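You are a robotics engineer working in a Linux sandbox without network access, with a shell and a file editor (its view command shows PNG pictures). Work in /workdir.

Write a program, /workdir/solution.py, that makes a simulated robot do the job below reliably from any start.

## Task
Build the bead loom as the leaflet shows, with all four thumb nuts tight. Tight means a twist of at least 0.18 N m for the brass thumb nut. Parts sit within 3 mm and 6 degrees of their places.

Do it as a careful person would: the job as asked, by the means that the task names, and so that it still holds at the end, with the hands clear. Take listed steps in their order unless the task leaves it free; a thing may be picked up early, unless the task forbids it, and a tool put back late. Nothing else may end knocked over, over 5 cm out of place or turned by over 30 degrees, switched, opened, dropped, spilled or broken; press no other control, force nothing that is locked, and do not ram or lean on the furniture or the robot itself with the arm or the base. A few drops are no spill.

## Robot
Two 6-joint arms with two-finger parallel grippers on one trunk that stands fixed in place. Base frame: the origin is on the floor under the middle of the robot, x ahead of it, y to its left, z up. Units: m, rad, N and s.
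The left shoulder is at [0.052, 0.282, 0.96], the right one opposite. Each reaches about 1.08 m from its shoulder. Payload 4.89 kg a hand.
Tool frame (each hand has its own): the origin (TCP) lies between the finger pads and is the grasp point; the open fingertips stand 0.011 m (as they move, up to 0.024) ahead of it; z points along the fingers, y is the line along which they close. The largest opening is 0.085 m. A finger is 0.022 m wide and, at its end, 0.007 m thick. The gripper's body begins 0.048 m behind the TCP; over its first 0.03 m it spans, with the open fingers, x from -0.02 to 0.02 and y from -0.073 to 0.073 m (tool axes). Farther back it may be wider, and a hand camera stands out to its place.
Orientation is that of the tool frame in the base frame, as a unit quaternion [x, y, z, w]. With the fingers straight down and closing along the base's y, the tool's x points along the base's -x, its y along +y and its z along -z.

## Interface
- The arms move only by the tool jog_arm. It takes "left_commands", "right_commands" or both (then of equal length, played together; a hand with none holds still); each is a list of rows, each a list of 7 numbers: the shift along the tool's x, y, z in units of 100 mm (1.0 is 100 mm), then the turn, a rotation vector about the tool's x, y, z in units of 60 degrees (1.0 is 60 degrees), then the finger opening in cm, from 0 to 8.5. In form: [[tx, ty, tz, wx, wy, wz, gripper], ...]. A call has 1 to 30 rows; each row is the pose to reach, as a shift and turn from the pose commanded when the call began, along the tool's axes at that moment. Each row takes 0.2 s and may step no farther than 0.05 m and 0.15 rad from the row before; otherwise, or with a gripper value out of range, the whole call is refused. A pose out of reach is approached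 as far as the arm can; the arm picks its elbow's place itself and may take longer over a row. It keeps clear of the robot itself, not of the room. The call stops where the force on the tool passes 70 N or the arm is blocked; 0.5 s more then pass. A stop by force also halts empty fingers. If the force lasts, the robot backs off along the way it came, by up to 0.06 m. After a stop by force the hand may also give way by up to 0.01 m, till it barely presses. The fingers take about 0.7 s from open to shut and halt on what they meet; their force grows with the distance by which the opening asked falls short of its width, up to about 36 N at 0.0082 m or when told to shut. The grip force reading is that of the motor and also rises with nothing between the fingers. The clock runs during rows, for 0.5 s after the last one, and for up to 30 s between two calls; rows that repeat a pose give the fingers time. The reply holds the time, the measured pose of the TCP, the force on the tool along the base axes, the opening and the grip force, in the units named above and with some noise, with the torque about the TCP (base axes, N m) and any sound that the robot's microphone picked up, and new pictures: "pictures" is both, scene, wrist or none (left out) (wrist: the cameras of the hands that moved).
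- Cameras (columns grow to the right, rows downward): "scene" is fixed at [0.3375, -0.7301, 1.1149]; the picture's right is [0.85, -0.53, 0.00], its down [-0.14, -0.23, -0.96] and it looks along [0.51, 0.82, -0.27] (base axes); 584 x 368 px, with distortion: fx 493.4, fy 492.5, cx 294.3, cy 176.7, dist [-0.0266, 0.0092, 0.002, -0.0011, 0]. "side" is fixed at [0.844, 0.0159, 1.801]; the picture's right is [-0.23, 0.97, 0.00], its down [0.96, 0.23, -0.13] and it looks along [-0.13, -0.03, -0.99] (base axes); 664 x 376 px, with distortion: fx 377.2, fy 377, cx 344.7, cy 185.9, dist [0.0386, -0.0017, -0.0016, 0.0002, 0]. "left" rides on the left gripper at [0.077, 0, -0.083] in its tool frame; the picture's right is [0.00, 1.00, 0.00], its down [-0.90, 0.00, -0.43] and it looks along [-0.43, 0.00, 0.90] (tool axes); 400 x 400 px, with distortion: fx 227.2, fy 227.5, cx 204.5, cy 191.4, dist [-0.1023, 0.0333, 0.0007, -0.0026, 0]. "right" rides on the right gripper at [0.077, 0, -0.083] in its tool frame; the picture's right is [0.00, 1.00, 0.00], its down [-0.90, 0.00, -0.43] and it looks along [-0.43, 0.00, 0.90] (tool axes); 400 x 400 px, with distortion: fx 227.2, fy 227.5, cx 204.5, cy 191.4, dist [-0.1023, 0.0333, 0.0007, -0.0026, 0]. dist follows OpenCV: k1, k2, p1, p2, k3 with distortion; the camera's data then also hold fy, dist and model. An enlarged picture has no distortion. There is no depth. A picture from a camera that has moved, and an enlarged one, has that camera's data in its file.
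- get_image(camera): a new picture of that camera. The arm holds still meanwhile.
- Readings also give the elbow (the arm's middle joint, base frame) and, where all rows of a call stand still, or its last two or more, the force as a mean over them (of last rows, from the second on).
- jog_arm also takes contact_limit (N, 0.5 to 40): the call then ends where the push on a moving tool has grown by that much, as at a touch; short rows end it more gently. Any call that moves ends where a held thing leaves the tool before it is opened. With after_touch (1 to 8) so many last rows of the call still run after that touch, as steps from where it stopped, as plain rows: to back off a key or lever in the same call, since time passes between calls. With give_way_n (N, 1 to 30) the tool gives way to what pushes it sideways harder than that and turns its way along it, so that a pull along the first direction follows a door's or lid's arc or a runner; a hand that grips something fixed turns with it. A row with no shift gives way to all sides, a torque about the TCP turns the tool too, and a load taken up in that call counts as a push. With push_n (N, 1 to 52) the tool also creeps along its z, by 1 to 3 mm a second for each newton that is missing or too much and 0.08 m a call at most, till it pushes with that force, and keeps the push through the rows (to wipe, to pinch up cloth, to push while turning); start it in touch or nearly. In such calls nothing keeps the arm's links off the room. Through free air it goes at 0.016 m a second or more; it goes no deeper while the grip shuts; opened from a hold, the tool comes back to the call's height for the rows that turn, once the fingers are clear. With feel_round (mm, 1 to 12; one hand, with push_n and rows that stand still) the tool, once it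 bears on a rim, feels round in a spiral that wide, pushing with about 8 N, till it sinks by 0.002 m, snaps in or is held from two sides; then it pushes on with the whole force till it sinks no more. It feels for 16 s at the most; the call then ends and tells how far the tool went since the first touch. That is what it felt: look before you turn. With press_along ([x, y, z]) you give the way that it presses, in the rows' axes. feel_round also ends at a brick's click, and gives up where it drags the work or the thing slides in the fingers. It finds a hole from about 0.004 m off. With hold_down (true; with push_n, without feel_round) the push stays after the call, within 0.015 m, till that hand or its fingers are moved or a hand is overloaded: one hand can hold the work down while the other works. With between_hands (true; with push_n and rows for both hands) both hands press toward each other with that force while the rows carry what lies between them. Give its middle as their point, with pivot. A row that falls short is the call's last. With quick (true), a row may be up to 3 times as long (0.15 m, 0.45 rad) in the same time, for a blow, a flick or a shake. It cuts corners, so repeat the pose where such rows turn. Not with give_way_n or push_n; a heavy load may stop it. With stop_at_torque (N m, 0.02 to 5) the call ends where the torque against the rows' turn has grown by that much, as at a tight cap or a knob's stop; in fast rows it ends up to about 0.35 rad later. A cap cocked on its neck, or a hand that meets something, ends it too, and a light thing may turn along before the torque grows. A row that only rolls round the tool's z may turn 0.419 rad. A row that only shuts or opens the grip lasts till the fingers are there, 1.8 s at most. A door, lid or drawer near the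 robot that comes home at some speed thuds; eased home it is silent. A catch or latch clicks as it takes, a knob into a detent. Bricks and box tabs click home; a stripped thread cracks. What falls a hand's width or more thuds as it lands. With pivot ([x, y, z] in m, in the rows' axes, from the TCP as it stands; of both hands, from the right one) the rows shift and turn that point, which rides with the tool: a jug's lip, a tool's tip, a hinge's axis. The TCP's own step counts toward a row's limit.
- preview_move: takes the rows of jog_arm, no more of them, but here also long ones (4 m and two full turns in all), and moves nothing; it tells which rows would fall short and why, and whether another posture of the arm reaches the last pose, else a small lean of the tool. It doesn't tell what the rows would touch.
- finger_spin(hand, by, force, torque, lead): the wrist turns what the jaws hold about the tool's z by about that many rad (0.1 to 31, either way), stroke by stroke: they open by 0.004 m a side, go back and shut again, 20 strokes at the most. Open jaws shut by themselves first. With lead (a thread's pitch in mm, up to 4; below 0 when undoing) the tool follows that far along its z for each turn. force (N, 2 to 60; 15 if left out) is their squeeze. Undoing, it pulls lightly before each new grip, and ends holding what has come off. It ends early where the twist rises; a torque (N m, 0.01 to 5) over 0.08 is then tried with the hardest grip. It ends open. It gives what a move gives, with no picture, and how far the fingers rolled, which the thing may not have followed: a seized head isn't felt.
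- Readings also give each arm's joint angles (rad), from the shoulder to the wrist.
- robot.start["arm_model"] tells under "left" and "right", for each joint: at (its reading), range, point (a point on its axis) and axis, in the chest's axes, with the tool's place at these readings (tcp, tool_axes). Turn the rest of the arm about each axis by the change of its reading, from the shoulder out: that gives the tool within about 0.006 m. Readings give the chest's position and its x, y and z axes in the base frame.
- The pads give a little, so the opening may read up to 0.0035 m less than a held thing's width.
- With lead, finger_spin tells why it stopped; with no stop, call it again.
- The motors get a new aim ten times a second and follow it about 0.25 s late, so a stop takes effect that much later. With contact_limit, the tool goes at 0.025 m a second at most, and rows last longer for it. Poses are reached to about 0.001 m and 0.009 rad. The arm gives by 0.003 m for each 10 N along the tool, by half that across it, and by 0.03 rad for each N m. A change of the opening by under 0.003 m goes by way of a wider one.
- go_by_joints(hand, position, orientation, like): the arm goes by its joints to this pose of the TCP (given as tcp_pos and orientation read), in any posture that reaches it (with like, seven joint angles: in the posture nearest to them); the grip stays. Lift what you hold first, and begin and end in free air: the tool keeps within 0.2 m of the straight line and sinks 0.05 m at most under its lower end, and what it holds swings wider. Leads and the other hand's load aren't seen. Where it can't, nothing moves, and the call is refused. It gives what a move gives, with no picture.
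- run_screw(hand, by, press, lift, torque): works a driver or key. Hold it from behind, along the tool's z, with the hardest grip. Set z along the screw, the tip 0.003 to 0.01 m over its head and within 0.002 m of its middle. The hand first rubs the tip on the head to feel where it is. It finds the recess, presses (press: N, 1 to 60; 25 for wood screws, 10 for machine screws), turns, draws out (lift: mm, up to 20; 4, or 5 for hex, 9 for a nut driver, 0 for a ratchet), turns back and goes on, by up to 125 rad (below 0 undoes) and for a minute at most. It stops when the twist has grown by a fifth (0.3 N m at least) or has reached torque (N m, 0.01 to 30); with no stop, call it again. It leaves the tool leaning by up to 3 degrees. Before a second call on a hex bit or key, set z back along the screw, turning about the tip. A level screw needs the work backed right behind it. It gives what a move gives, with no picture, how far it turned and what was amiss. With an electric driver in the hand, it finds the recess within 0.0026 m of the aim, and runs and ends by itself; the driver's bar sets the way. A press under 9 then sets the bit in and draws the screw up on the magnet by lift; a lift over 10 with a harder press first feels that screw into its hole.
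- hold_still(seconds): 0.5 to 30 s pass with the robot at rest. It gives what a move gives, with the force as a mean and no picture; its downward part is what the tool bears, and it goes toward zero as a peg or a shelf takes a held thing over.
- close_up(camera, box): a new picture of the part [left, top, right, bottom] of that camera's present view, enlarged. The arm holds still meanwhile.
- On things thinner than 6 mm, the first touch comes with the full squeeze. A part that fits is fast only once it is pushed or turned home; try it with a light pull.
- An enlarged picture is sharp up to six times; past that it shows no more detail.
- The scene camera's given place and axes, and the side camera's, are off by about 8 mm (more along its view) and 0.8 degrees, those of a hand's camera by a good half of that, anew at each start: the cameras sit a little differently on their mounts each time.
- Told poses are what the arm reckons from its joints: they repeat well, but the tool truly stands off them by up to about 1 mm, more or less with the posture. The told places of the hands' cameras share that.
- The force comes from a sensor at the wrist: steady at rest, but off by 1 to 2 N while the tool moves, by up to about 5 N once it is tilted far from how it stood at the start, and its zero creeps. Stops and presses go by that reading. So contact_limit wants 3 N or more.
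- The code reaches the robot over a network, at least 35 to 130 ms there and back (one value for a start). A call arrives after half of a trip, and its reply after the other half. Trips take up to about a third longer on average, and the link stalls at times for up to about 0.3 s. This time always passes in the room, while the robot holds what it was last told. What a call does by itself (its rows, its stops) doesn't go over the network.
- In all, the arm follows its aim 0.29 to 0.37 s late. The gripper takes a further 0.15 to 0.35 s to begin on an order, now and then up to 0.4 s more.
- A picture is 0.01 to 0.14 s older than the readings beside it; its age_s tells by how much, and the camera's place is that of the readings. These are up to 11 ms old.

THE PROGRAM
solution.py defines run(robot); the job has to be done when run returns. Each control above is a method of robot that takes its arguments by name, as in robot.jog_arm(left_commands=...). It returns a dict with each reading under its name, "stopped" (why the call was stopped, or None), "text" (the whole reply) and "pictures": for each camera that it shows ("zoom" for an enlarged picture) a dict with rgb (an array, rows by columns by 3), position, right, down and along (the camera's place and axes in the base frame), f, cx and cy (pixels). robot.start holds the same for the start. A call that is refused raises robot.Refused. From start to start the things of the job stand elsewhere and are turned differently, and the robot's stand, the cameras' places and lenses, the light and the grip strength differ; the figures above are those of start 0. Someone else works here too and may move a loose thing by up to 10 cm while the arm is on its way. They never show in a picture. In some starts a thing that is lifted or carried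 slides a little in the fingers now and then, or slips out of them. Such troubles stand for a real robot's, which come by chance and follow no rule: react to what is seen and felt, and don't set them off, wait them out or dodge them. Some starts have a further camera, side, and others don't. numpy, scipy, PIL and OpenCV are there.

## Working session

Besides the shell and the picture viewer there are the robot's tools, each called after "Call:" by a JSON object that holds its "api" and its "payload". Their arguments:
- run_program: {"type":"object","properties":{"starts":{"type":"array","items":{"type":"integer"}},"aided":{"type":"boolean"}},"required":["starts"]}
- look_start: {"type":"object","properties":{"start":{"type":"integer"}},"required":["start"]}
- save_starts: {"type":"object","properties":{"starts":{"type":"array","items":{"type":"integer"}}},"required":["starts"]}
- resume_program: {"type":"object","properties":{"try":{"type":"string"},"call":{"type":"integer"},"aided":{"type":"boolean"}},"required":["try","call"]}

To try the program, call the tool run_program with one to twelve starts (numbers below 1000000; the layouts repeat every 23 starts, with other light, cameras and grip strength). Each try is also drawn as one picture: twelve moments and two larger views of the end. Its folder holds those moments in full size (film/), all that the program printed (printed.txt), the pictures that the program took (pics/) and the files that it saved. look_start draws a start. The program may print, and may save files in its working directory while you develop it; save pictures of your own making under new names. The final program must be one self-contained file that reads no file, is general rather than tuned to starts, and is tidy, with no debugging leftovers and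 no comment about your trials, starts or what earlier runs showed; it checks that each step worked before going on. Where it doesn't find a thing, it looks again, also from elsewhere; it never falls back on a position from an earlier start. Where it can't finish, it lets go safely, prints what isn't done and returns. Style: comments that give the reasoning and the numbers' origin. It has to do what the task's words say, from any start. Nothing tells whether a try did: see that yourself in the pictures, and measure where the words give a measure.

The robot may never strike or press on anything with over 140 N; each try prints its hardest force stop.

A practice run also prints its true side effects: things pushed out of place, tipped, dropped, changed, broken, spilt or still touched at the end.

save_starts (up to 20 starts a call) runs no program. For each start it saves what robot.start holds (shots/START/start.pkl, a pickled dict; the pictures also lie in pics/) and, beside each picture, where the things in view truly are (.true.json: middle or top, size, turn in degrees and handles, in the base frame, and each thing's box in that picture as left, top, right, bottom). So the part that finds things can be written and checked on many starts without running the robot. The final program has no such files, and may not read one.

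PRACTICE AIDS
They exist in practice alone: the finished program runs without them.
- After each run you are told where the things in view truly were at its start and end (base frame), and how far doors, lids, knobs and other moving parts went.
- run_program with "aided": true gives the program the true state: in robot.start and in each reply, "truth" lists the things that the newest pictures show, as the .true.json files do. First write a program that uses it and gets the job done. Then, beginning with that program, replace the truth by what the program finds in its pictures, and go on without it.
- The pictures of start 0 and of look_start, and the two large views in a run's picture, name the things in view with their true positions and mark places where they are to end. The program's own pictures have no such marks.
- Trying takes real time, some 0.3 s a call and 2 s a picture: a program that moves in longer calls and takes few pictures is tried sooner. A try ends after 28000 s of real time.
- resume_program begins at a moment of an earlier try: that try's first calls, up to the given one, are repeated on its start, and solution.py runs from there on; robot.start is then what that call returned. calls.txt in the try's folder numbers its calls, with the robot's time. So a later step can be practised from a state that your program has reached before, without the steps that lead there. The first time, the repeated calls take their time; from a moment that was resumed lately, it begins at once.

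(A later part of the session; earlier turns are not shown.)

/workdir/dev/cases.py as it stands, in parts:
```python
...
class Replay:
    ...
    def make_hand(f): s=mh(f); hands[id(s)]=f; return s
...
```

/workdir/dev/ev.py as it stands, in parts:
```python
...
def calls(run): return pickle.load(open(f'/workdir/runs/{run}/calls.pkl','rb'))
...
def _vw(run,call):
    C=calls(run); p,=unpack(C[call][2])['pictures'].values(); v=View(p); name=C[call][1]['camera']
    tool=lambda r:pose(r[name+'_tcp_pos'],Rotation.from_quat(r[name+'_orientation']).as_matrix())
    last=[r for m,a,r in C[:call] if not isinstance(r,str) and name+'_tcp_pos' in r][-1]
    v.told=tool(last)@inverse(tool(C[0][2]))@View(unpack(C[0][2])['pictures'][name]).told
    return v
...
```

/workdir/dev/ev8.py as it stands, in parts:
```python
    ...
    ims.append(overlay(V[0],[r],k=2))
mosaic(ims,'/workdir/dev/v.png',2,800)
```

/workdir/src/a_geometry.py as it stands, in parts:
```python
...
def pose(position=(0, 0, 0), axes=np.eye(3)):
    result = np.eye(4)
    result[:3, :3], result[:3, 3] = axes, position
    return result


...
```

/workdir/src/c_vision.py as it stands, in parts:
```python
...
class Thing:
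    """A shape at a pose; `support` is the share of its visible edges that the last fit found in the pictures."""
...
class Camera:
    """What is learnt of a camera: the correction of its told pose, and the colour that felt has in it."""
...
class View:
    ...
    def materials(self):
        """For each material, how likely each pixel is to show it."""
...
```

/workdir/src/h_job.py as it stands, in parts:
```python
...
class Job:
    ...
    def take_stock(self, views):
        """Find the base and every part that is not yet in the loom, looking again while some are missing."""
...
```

Call:
{"api": "run_program", "payload": {"starts": [6,8,10], "aided": true}}

```text
start 6: the program ran to its end; ended at 829 s after 406 calls; force stops 0; side effects: none; picture: runs/019_start6/film.png
truly, at the start (base frame, m): bead loom base middle [0.875, 0.075, 0.792], turned -90.0 degrees; teal bead dish middle [0.751, 0.082, 0.759], turned 87.0 degrees; notched loom side middle [0.81, 0.265, 0.775], turned 0.0 degrees; loom cap rail middle [0.81, -0.115, 0.762], turned 0.0 degrees; warp roller middle [0.885, 0.384, 0.766], turned -90.0 degrees; coil bar middle [0.885, -0.231, 0.766], turned -90.0 degrees; notched loom side middle [0.81, 0.32, 0.775], turned 0.0 degrees; loom cap rail middle [0.81, -0.165, 0.762], turned 0.0 degrees; warp roller middle [0.75, 0.384, 0.766], turned -90.0 degrees; coil bar middle [0.75, -0.231, 0.766], turned -90.0 degrees; brass thumb nut middle [0.662, 0.042, 0.757], turned 22.0 degrees; brass thumb nut middle [0.768, -0.032, 0.757], turned 97.0 degrees; brass thumb nut middle [0.628, -0.083, 0.747], turned -165.0 degrees; brass thumb nut middle [0.668, 0.18, 0.757], turned -20.0 degrees; blue bead board middle [0.81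, 0.075, 0.753], turned -90.0 degrees
truly, at the end (base frame, m): bead loom base middle [0.774, 0.068, 0.792], turned -89.0 degrees; teal bead dish middle [0.774, 0.069, 0.776], turned 91.0 degrees; notched loom side middle [0.734, 0.067, 0.792], turned -89.0 degrees; loom cap rail middle [0.81, -0.115, 0.762], turned 0.0 degrees; warp roller middle [0.822, 0.227, 0.761], turned 92.0 degrees; coil bar middle [0.885, -0.231, 0.766], turned -90.0 degrees; notched loom side middle [0.814, 0.069, 0.792], turned -88.0 degrees; loom cap rail middle [0.81, -0.165, 0.762], turned 0.0 degrees; warp roller middle [0.778, -0.044, 0.791], turned -89.0 degrees; coil bar middle [0.75, -0.231, 0.766], turned -90.0 degrees; brass thumb nut middle [0.662, 0.042, 0.757], turned 22.0 degrees; brass thumb nut middle [0.771, -0.325, 0.747], turned 78.0 degrees; brass thumb nut middle [0.628, -0.083, 0.747], turned -165.0 degrees; brass thumb nut middle [0.668, 0.18, 0.757], turned -20.0 degrees
Trouble: stress drop of the dish kind 0.
Trouble: stress drop of the side kind 0.
Trouble: stress drop of the side kind 0.
Trouble: stress drop of the roller kind 0.
Trouble: stress drop of the roller kind 1.
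Trouble: no roller was found that can be taken.
Trouble: no roller was found that can be taken.
Trouble: no roller was found that can be taken.
Trouble: no roller was found that can be taken.
Trouble: no roller was found that can be taken.
Trouble: no roller was found that can be taken.
Not done: roller not fitted, coil bar not fitted, coil bar not fitted, rail not fitted, rail not fitted, nut not fitted, nut not fitted, nut not fitted, nut not fitted.
t 829.3 calls 407 cpu 128

start 8: the program ran to its end; ended at 582 s after 277 calls; force stops 0; side effects: none; picture: runs/019_start8/film.png
truly, at the start (base frame, m): bead loom base middle [0.875, 0.075, 0.792], turned -90.0 degrees; teal bead dish middle [0.751, 0.163, 0.759], turned 88.0 degrees; notched loom side middle [0.81, 0.265, 0.775], turned 0.0 degrees; loom cap rail middle [0.81, -0.115, 0.762], turned 0.0 degrees; warp roller middle [0.885, 0.384, 0.766], turned -90.0 degrees; coil bar middle [0.885, -0.231, 0.766], turned -90.0 degrees; notched loom side middle [0.81, 0.32, 0.775], turned 0.0 degrees; loom cap rail middle [0.81, -0.165, 0.762], turned 0.0 degrees; warp roller middle [0.75, 0.384, 0.766], turned -90.0 degrees; coil bar middle [0.75, -0.231, 0.766], turned -90.0 degrees; brass thumb nut middle [0.652, -0.047, 0.757], turned -71.0 degrees; brass thumb nut middle [0.661, -0.269, 0.757], turned 72.0 degrees; brass thumb nut middle [0.621, 0.115, 0.747], turned -111.0 degrees; brass thumb nut middle [0.619, 0.172, 0.747], turned -27.0 degrees; blue bead board middle [0.81, 0.075, 0.753], turned -90.0 degrees
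truly, at the end (base frame, m): bead loom base middle [0.774, 0.067, 0.792], turned -89.0 degrees; teal bead dish middle [0.774, 0.067, 0.776], turned 91.0 degrees; notched loom side middle [0.734, 0.066, 0.792], turned 91.0 degrees; loom cap rail middle [0.81, -0.115, 0.762], turned 0.0 degrees; warp roller middle [0.813, 0.096, 0.828], turned -88.0 degrees; coil bar middle [0.885, -0.231, 0.766], turned -90.0 degrees; notched loom side middle [0.814, 0.068, 0.792], turned -89.0 degrees; loom cap rail middle [0.81, -0.165, 0.762], turned 0.0 degrees; warp roller middle [0.75, 0.386, 0.766], turned -90.0 degrees; coil bar middle [0.75, -0.231, 0.766], turned -90.0 degrees; brass thumb nut middle [0.652, -0.047, 0.757], turned -71.0 degrees; brass thumb nut middle [0.661, -0.269, 0.757], turned 72.0 degrees; brass thumb nut middle [0.621, 0.115, 0.747], turned -111.0 degrees; brass thumb nut middle [0.619, 0.172, 0.747], turned -27.0 degrees; blue bead board middle [0.81, 0.075, 0.753], turned -90.0 degrees; bead loom leaflet middle [1.097, 0.127, 0.873], turned -93.0 degrees
Trouble: stress drop of the dish kind 1.
Trouble: stress drop of the side kind 0.
Trouble: stress drop of the side kind 1.
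Trouble: stress drop of the roller kind 1.
Traceback (most recent call last):
  File "solution.py", line 1861, in run
    try: _run(proxy)
         ~~~~^^^^^^^
  File "solution.py", line 1774, in run
    job.build()
    ~~~~~~~~~^^
  File "solution.py", line 1753, in build
    self.take_stock([])
    ~~~~~~~~~~~~~~~^^^^
  File "solution.py", line 1933, in _stress_stock
    raise _End()
<run_path>._End

t 582.4 calls 278 cpu 115

start 10: the program ran to its end; ended at 549 s after 255 calls; force stops 0; side effects: none; picture: runs/019_start10/film.png
truly, at the start (base frame, m): bead loom base middle [0.925, -0.025, 0.792], turned -90.0 degrees; teal bead dish middle [0.816, 0.068, 0.759], turned -76.0 degrees; notched loom side middle [0.86, 0.165, 0.775], turned 0.0 degrees; loom cap rail middle [0.86, -0.215, 0.762], turned 0.0 degrees; warp roller middle [0.935, 0.284, 0.766], turned -90.0 degrees; coil bar middle [0.935, -0.331, 0.766], turned -90.0 degrees; notched loom side middle [0.86, 0.22, 0.775], turned 0.0 degrees; loom cap rail middle [0.86, -0.265, 0.762], turned 0.0 degrees; warp roller middle [0.8, 0.284, 0.766], turned -90.0 degrees; coil bar middle [0.8, -0.331, 0.766], turned -90.0 degrees; brass thumb nut middle [0.686, -0.256, 0.75], turned 158.0 degrees; brass thumb nut middle [0.722, -0.084, 0.757], turned -114.0 degrees; brass thumb nut middle [0.756, -0.366, 0.757], turned -97.0 degrees; brass thumb nut middle [0.823, -0.028, 0.757], turned -177.0 degrees; blue bead board middle [0.86, -0.025, 0.753], turned -90.0 degrees
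truly, at the end (base frame, m): bead loom base middle [0.804, -0.019, 0.792], turned -89.0 degrees; teal bead dish middle [0.804, -0.019, 0.776], turned -89.0 degrees; notched loom side middle [0.86, 0.165, 0.775], turned 0.0 degrees; loom cap rail middle [0.86, -0.215, 0.762], turned 0.0 degrees; warp roller middle [0.935, 0.284, 0.766], turned -90.0 degrees; coil bar middle [0.935, -0.331, 0.766], turned -90.0 degrees; notched loom side middle [0.86, 0.198, 0.775], turned -4.0 degrees; loom cap rail middle [0.86, -0.265, 0.762], turned 0.0 degrees; warp roller middle [0.8, 0.284, 0.766], turned -90.0 degrees; coil bar middle [0.8, -0.331, 0.766], turned -90.0 degrees; brass thumb nut middle [0.686, -0.256, 0.75], turned 158.0 degrees; brass thumb nut middle [0.722, -0.084, 0.757], turned -114.0 degrees; brass thumb nut middle [0.756, -0.366, 0.757], turned -97.0 degrees; brass thumb nut middle [0.821, -0.425, 0.747], turned 145.0 degrees
Trouble: stress drop of the dish kind 0.
Trouble: stress drop of the side kind 0.
Trouble: no side was found that can be taken.
Trouble: no side was found that can be taken.
Trouble: no side was found that can be taken.
Trouble: no side was found that can be taken.
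Trouble: no side was found that can be taken.
Trouble: no side was found that can be taken.
Not done: side not fitted, side not fitted, roller not fitted, roller not fitted, coil bar not fitted, coil bar not fitted, rail not fitted, rail not fitted, nut not fitted, nut not fitted, nut not fitted, nut not fitted.
t 549.0 calls 256 cpu 124
```

```bash
cd /workdir; for s in 6 8 10; do echo == $s; grep -E "DROP|TRUTH|LOST|!!" runs/019_start$s/log.txt | cut -c1-200 | uniq | head -30; done; ls runs/019_start6/ runs/019_start6/film | head -40; ls runs/019_start6/pics | tail -3; ls runs/019_start8/pics | tail -18;  ls runs/019_start10/pics | tail -3
```

```text
== 6
      DROP dish kind 0 at [750.5 174.7 871.8] on base [ 99.7 125.3 121.2]
      !! stress drop of the dish kind 0
    !! stress drop of the dish kind 0
  !! stress drop of the dish kind 0
TRUTH MISSED coil bar [ 885. -231.  766.] on base [-305.1  -12.5   15.4] -90.0 15 [0.758, 0.774] d 3.8
TRUTH MISSED bead loom leaflet [1089.   73.  873.] on base [   0.4 -214.1  122.4] -93.0 0 [0.74, 1.005] d 9000.0
  DROP side kind 0 at [811.6 216.  895.9] on base [148.  -38.9 145.3]
  !! stress drop of the side kind 0
TRUTH MISSED bead loom leaflet [1089.   73.  873.] on base [   3.9 -315.3  122.4] -93.0 0 [0.74, 1.005] d 9000.0
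  DROP side kind 0 at [782.1 200.6 896. ] on base [133.   -9.  145.4]
  !! stress drop of the side kind 0
TRUTH ok notched loom side [812. 252. 763.] on base [183.9 -38.8  12.4] -16.0 85 [0.75, 0.776] d 0.2
TRUTH MISSED bead loom leaflet [1089.   73.  873.] on base [   4.  -315.2  122.4] -93.0 0 [0.74, 1.005] d 9000.0
  DROP roller kind 0 at [872.2 331.4 875.1] on base [ 262.9 -102.3  124.5]
  !! stress drop of the roller kind 0
TRUTH MISSED warp roller [886. 378. 763.] on base [ 308.6 -116.8   12.4] -75.0 51 [0.744, 0.782] d 4.5
TRUTH MISSED bead loom leaflet [1089.   73.  873.] on base [   0.8 -315.4  122.4] -93.0 0 [0.74, 1.005] d 9000.0
  DROP roller kind 1 at [798.9 228.3 875.9] on base [160.2 -28.3 125.3]
  !! stress drop of the roller kind 1
TRUTH MISSED bead loom leaflet [1089.   73.  873.] on base [   0.6 -315.4  122.4] -93.0 0 [0.74, 1.005] d 9000.0
TRUTH MISSED bead loom leaflet [1089.   73.  873.] on base [   0.5 -315.5  122.4] -93.0 0 [0.74, 1.005] d 9000.0
TRUTH MISSED bead loom leaflet [1089.   73.  873.] on base [   0.8 -315.5  122.4] -93.0 0 [0.74, 1.005] d 9000.0
TRUTH MISSED coil bar [ 885. -231.  766.] on base [-300.2 -106.3   15.4] -90.0 15 [0.758, 0.774] d 4.2
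TRUTH MISSED bead loom leaflet [1089.   73.  873.] on base [   0.4 -315.4  122.4] -93.0 0 [0.74, 1.005] d 9000.0
TRUTH MISSED bead loom leaflet [1089.   73.  873.] on base [  -0.  -315.5  122.4] -93.0 0 [0.74, 1.005] d 9000.0
== 8
      DROP dish kind 1 at [749.6 441.  870.4] on base [365.8 125.  120.4]
      !! stress drop of the dish kind 1
    !! stress drop of the dish kind 1
  !! stress drop of the dish kind 1
TRUTH MISSED bead loom leaflet [1097.  127.  873.] on base [  52.6 -221.8  123. ] -93.0 0 [0.74, 1.005] d 9000.0
  DROP side kind 0 at [811.3 216.3 896.2] on base [148.3 -39.6 146.2]
  !! stress drop of the side kind 0
TRUTH MISSED bead loom leaflet [1097.  127.  873.] on base [  53.7 -324.4  123. ] -93.0 0 [0.74, 1.005] d 9000.0
  DROP side kind 1 at [757.8 160.4 896.6] on base [ 93.8  14.5 146.6]
  !! stress drop of the side kind 1
TRUTH ok notched loom side [819. 268. 762.] on base [199.7 -48.8  12. ] -30.0 98 [0.75, 0.774] d 0.4
TRUTH MISSED coil bar [ 885. -231.  766.] on base [-300.4 -105.9   16. ] -90.0 15 [0.758, 0.774] d 6.5
TRUTH MISSED bead loom leaflet [1097.  127.  873.] on base [  53.8 -324.2  123. ] -93.0 0 [0.74, 1.005] d 9000.0
  DROP roller kind 1 at [796.4  37.1 873.8] on base [-30.9 -22.3 123.8]
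  !! stress drop of the roller kind 1
TRUTH MISSED warp roller [813.  96. 828.] on base [ 28. -40.  78.] -88.0 45 [0.812, 0.843] d 302.9
TRUTH MISSED coil bar [ 885. -231.  766.] on base [-300.3 -105.8   16. ] -90.0 15 [0.758, 0.774] d 3.7
TRUTH MISSED bead loom leaflet [1097.  127.  873.] on base [  53.6 -324.6  123. ] -93.0 0 [0.74, 1.005] d 9000.0
LOST 9 3
== 10
  DROP dish kind 0 at [819.9 350.  871. ] on base [368.4 -23.9 120.8]
  !! stress drop of the dish kind 0
TRUTH MISSED coil bar [ 935. -331.  766.] on base [-314.4 -124.3   15.8] -90.0 15 [0.758, 0.774] d 3.5
TRUTH MISSED coil bar [ 800. -331.  766.] on base [-311.5   10.7   15.8] -90.0 15 [0.758, 0.774] d 4.3
TRUTH ok brass thumb nut [ 686. -256.  750.] on base [-234.2  123.1   -0.2] 158.0 46 [0.734, 0.767] d 1.5
TRUTH MISSED bead loom leaflet [1143.  -27.  873.] on base [ -14.8 -338.6  122.8] -93.0 0 [0.74, 1.005] d 9000.0
  DROP side kind 0 at [845.9 163.8 895.6] on base [182.2 -45.3 145.4]
  !! stress drop of the side kind 0
TRUTH ok brass thumb nut [ 686. -256.  750.] on base [-234.2  123.3   -0.2] 158.0 46 [0.734, 0.767] d 1.8
TRUTH MISSED bead loom leaflet [1143.  -27.  873.] on base [ -15.1 -338.5  122.8] -93.0 0 [0.74, 1.005] d 9000.0
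TRUTH ok brass thumb nut [ 686. -256.  750.] on base [-234.2  123.2   -0.2] 158.0 46 [0.734, 0.767] d 1.1
TRUTH MISSED bead loom leaflet [1143.  -27.  873.] on base [ -15.2 -338.6  122.8] -93.0 0 [0.74, 1.005] d 9000.0
TRUTH MISSED coil bar [ 935. -331.  766.] on base [-314.6 -124.4   15.8] -90.0 15 [0.758, 0.774] d 4.2
TRUTH ok brass thumb nut [ 686. -256.  750.] on base [-234.4  123.    -0.2] 158.0 46 [0.734, 0.767] d 1.0
TRUTH MISSED bead loom leaflet [1143.  -27.  873.] on base [ -14.9 -338.6  122.8] -93.0 0 [0.74, 1.005] d 9000.0
TRUTH ok brass thumb nut [ 686. -256.  750.] on base [-234.3  123.    -0.2] 158.0 46 [0.734, 0.767] d 1.8
TRUTH MISSED bead loom leaflet [1143.  -27.  873.] on base [ -15.1 -338.8  122.8] -93.0 0 [0.74, 1.005] d 9000.0
TRUTH ok brass thumb nut [ 686. -256.  750.] on base [-234.3  123.3   -0.2] 158.0 46 [0.734, 0.767] d 1.5
TRUTH MISSED bead loom leaflet [1143.  -27.  873.] on base [ -15.2 -338.5  122.8] -93.0 0 [0.74, 1.005] d 9000.0
TRUTH MISSED coil bar [ 935. -331.  766.] on base [-314.5 -124.3   15.8] -90.0 15 [0.758, 0.774] d 4.6
TRUTH ok brass thumb nut [ 686. -256.  750.] on base [-234.4  123.1   -0.2] 158.0 46 [0.734, 0.767] d 1.4
TRUTH MISSED bead loom leaflet [1143.  -27.  873.] on base [ -14.8 -338.5  122.8] -93.0 0 [0.74, 1.005] d 9000.0
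runs/019_start6/:
calls.pkl
calls.txt
film
film.png
log.txt
pics
printed.txt
solution.py

runs/019_start6/film:
00_0s.png
01_24s.png
02_72s.png
03_95s.png
04_135s.png
05_193s.png
06_241s.png
07_344s.png
08_431s.png
09_545s.png
10_758s.png
11_829s.png
451_right.png
453_right.json
453_right.png
298_right.json
298_right.png
302_left.json
302_left.png
304_left.json
304_left.png
306_left.json
306_left.png
308_left.json
308_left.png
311_right.json
311_right.png
313_right.json
313_right.png
315_right.json
315_right.png
318_right.json
318_right.png
291_right.png
293_right.json
293_right.png
```

```bash
cd /workdir; cat > dev/mosaic.py <<'E'
import sys,glob,cv2,numpy as np
# mosaic.py cols file... -> dev/v.png
cols=int(sys.argv[1]); ims=[cv2.resize(cv2.imread(f),(400,400)) for f in sys.argv[2:]]
for im,f in zip(ims,sys.argv[2:]): cv2.putText(im,f.split('/')[1][4:]+' '+f.split('/')[-1][:-4],(4,14),0,0.45,(0,255,255))
while len(ims)%cols: ims.append(0*ims[0])
cv2.imwrite('/workdir/dev/v.png',np.vstack([np.hstack(ims[i:i+cols]) for i in range(0,len(ims),cols)]))
E
A=$(ls runs/019_start6/pics/*left.png | tail -4); B=$(ls runs/019_start8/pics/*.png | tail -8 | sed -n '1p;2p;5p;7p'); C=$(ls runs/019_start10/pics/*left.png | tail -5 | head -4); python3 dev/mosaic.py 4 $A $B $C
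```

```text
(no output)
```

View /workdir/dev/v.png

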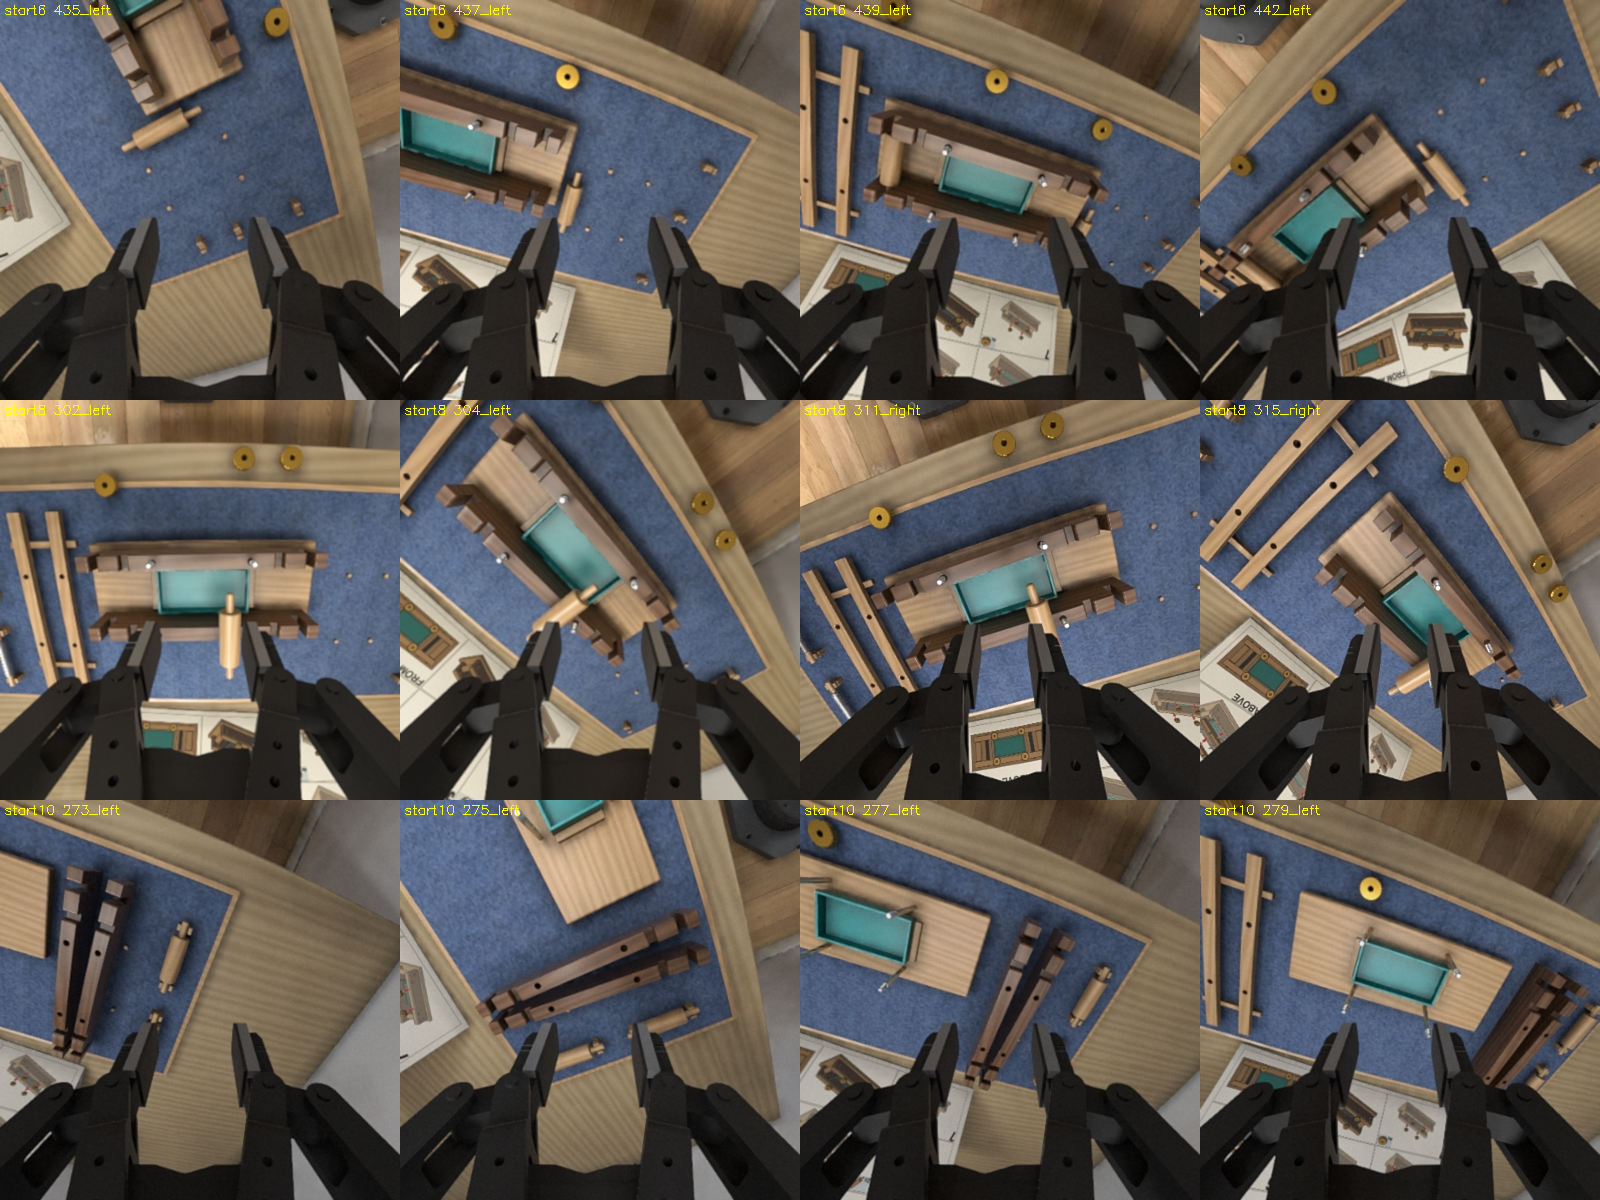

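```bash
cd /workdir/dev; cat common.py; cat > snap.py <<'E'
# helpers for the surveys of stress runs
from common import *
import ev
from cases import unpack
def stocks(run):
    """(snapshot, picture call numbers, truth) for each take_stock([]) of a run"""
    C=ev.calls(run); out=[]
    snaps=C[0][1].get('snaps',[])
    for k,s in enumerate(snaps):
        end=snaps[k+1]['call'] if k+1<len(snaps) else len(C)-1
        pics=[]; seen={}
        for n in range(s['call']+1,end+1):
            m,a,r=C[n]
            if isinstance(r,str): continue
            if m=='get_image':
                last=[q for mm,aa,q in C[:n] if not isinstance(q,str) and a['camera']+'_tcp_pos' in q][-1]
                if last[a['camera']+'_tcp_pos'][2]<0.88: break
                pics.append(n)
                for t in r.get('truth') or []: seen[t['name'],tuple(t['centre'])]=t
            elif m=='close_up' or 'contact_limit' in a: break
        out.append(dict(s,run=run,pics=pics,truth=list(seen.values()),k=k))
    return out
def views_of(s,pics=None):
    C=ev.calls(s['run']); cams={}
    for name,a in zip(('left','right'),s['arms']):
        cams[name]=Camera(); cams[name].frame,cams[name].felt=a['cam'].copy(),a['felt']
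    V=[]
    for n in pics or s['pics']:
        v=ev._vw(s['run'],n); name=C[n][1]['camera']; v.camera=cams[name]
        last=[q for mm,aa,q in C[:n] if not isinstance(q,str) and name+'_tcp_pos' in q][-1]
        v.hands=[Thing(make_hand(round(last[name+'_grip_width']*1000)),pose(last[name+'_tcp_pos'],Rotation.from_quat(last[name+'_orientation']).as_matrix()))]
        V.append(v)
    return V
E
cat > t1.py <<'E'
from snap import *
S=stocks('019_start8')[-1]; print(len(S['pics']))
V=views_of(S)[-8:]
col=dict(felt=(40,60,200),teal=(0,200,200),brass=(255,255,0),dark=(110,40,20),wood=(255,170,90),table=(120,160,90),steel=(255,255,255),black=(30,30,30))
rows=[]
for v in (V[0],V[1],V[4],V[6]):
    m=sum(v.materials[k][...,None]*np.array(c) for k,c in col.items())
    rows.append(np.vstack([v.rgb,m.astype(np.uint8)]))
cv2.imwrite('v.png',np.hstack(rows)[...,::-1])
E
python3 t1.py
```

```text
import sys,glob,pickle,time
sys.path.insert(0,'/workdir/dev')
for f in sorted(glob.glob('/workdir/src/[a-h]_*.py')): exec(compile(open(f).read(),f,'exec'))
from mosaic import mosaic
np.set_printoptions(precision=2,suppress=True,linewidth=170)
SH={'base':BASE,'dish':DISH,'side':SIDE,'rail':RAIL,'roller':ROLLER,'bar':COIL,'nut':NUT,'board':BOARD}
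def from_truth(t):
    sh=SH.get(t['name'].split()[-1])
    if sh is None: return None
    p=np.array(t['centre'],float); yaw=np.radians(t['yaw'])
    if sh is BASE: p[2]-=0.042
    if sh is BOARD: p[2]=0.75; yaw+=np.pi/2
    if sh in(ROLLER,COIL): yaw+=np.pi/2
    return Thing(sh,pose(p,turn(Z*yaw)))
def mkview(s,mounts):
    h=s['cam']; r=s['read']
    if h not in('left','right'): return View(s['pic'])
    tool=pose(r[h+'_tcp_pos'],Rotation.from_quat(r[h+'_orientation']).as_matrix())
    v=View(s['pic'],mounts[h],[Thing(make_hand(round(r[h+'_grip_width']*1000)),tool)]); v.opening=r[h+'_grip_width']; return v
def overlay(v,things,k=3,crop=None,found=None):
    im=cv2.resize(v.rgb,None,fx=k,fy=k,interpolation=cv2.INTER_CUBIC)
    for t in things:
        P,_,o=t.shape.edges_from(apply(inverse(t.frame),v.frame[:3,3]))
        W=apply(t.frame,P); s=v.shows(W,things+v.hands if t.shape.name!='pads' else [])
        for (u,w),oo in zip((v.project(W[s])+0.5)*k-0.5,o[s]):
            cv2.circle(im,(int(u*16),int(w*16)),int(16*1.1),(255,0,0) if oo.any() else (0,255,0),-1,cv2.LINE_AA,4)
    if crop: im=im[crop[1]*k:crop[3]*k,crop[0]*k:crop[2]*k]
    return im
def show(t): return f"{t.shape.name} {t.position*1000} rot {np.degrees(turn_vector(t.frame))} s={t.support:.2f}"

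def truths(S):
    T=[]
    for s in S:
        for t in s['truth']:
            th=from_truth(t)
            if th and th.shape is not BOARD and not any(o.shape is th.shape and np.linalg.norm(o.position-th.position)<0.01 for o in T):
                th.tilt=t['tilt'] if th.shape not in(ROLLER,COIL) else 0
                if th.shape is SIDE and th.tilt>80: th.frame=th.frame@spin(X,np.pi/2)
                T.append(th)
    rails=[t for t in T if t.shape is RAIL]
    return Thing(BOARD,pose([*np.mean([t.position[:2] for t in rails],0),0.75],rails[0].frame[:3,:3])@shift(y=0.215)),T
RUNS=sorted(glob.glob('/workdir/runs/012_*'))+['/workdir/runs/008_start13']

import json
def startview(r,h,mount):
    j=json.load(open(f'{r}/pics/000_{h}.json')); j['rgb']=cv2.imread(f'{r}/pics/000_{h}.png')[...,::-1]
    st=pickle.load(open('/workdir/shots/%s/start.pkl'%r.split('start')[-1],'rb'))
    if h not in('left','right'): return View(st['pictures'][h])
    tool=pose(st[h+'_tcp_pos'],Rotation.from_quat(st[h+'_orientation']).as_matrix())
    return View(st['pictures'][h],mount,[Thing(make_hand(85),tool)])

def calibrated(r):
    S=pickle.load(open(r+'/shots.pkl','rb'))
    board,T=truths(S); cams={h:Camera() for h in('left','right')}
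    V=[mkview(s,cams) for s in S]
    for h in cams:
        W=[v for v in V if v.camera is cams[h]]
        if not W: continue
        v0=startview(r,h,cams[h]); pads=(v0,Thing(make_pads(0.085),v0.hands[0].frame))
        find_pads(*pads); b=Thing(BOARD,board.frame)
        fit(b,W,FREE*[3,3,3,0,0,0.5],(20,16,10,5,3),pads=pads)
        cams[h].learn_felt(W)
    return V,b,T,STraceback (most recent call last):
  File "/workdir/dev/t1.py", line 1, in <module>
    from snap import *
  File "/workdir/dev/snap.py", line 2, in <module>
    from common import *
  File "/workdir/dev/common.py", line 4, in <module>
    from mosaic import mosaic
  File "/workdir/dev/mosaic.py", line 3, in <module>
    cols=int(sys.argv[1]); ims=[cv2.resize(cv2.imread(f),(400,400)) for f in sys.argv[2:]]
             ~~~~~~~~^^^
IndexError: list index out of range
```

View /workdir/dev/v.png

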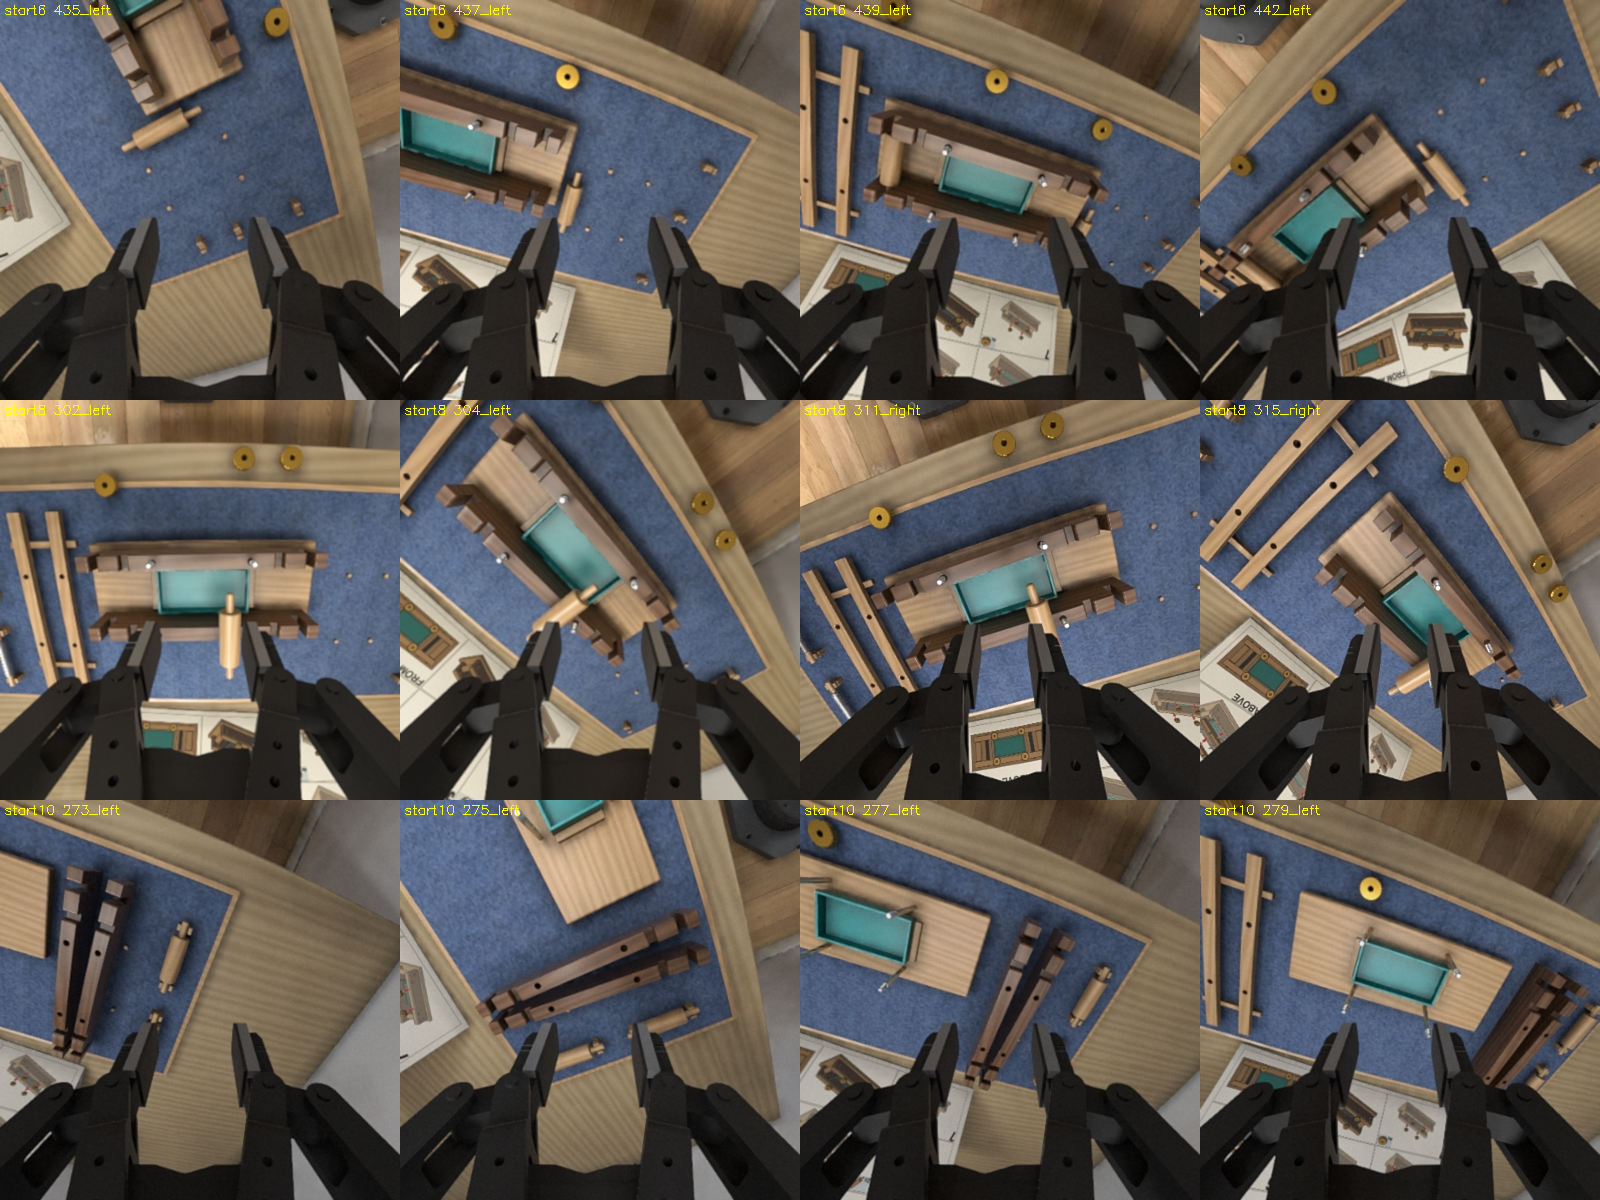

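```bash
cd /workdir/dev; grep -h "mosaic(" *.py | head -5; mv mosaic.py tile.py; cat > mosaic.py <<'E'
import cv2,numpy as np
def mosaic(ims,cols=4,path='/workdir/dev/v.png',size=400):
    ims=[cv2.resize(im,(size,size),interpolation=cv2.INTER_AREA) for im in ims]
    while len(ims)%cols: ims.append(0*ims[0])
    cv2.imwrite(path,np.vstack([np.hstack(ims[i:i+cols]) for i in range(0,len(ims),cols)])[...,::-1])
E
rm v.png; python3 t1.py
```

```text
mosaic(ims[:12],'/workdir/dev/v.png',4,450)
mosaic(ims[:6],'/workdir/dev/v.png',3,640)
mosaic(ims[:6],'/workdir/dev/v.png',3,640)
mosaic(ims,'/workdir/dev/v.png',2,800)
mosaic(out,'/workdir/dev/v.png',cols,800 if cols<3 else 600); print([k[0] for k in ims])
38
```

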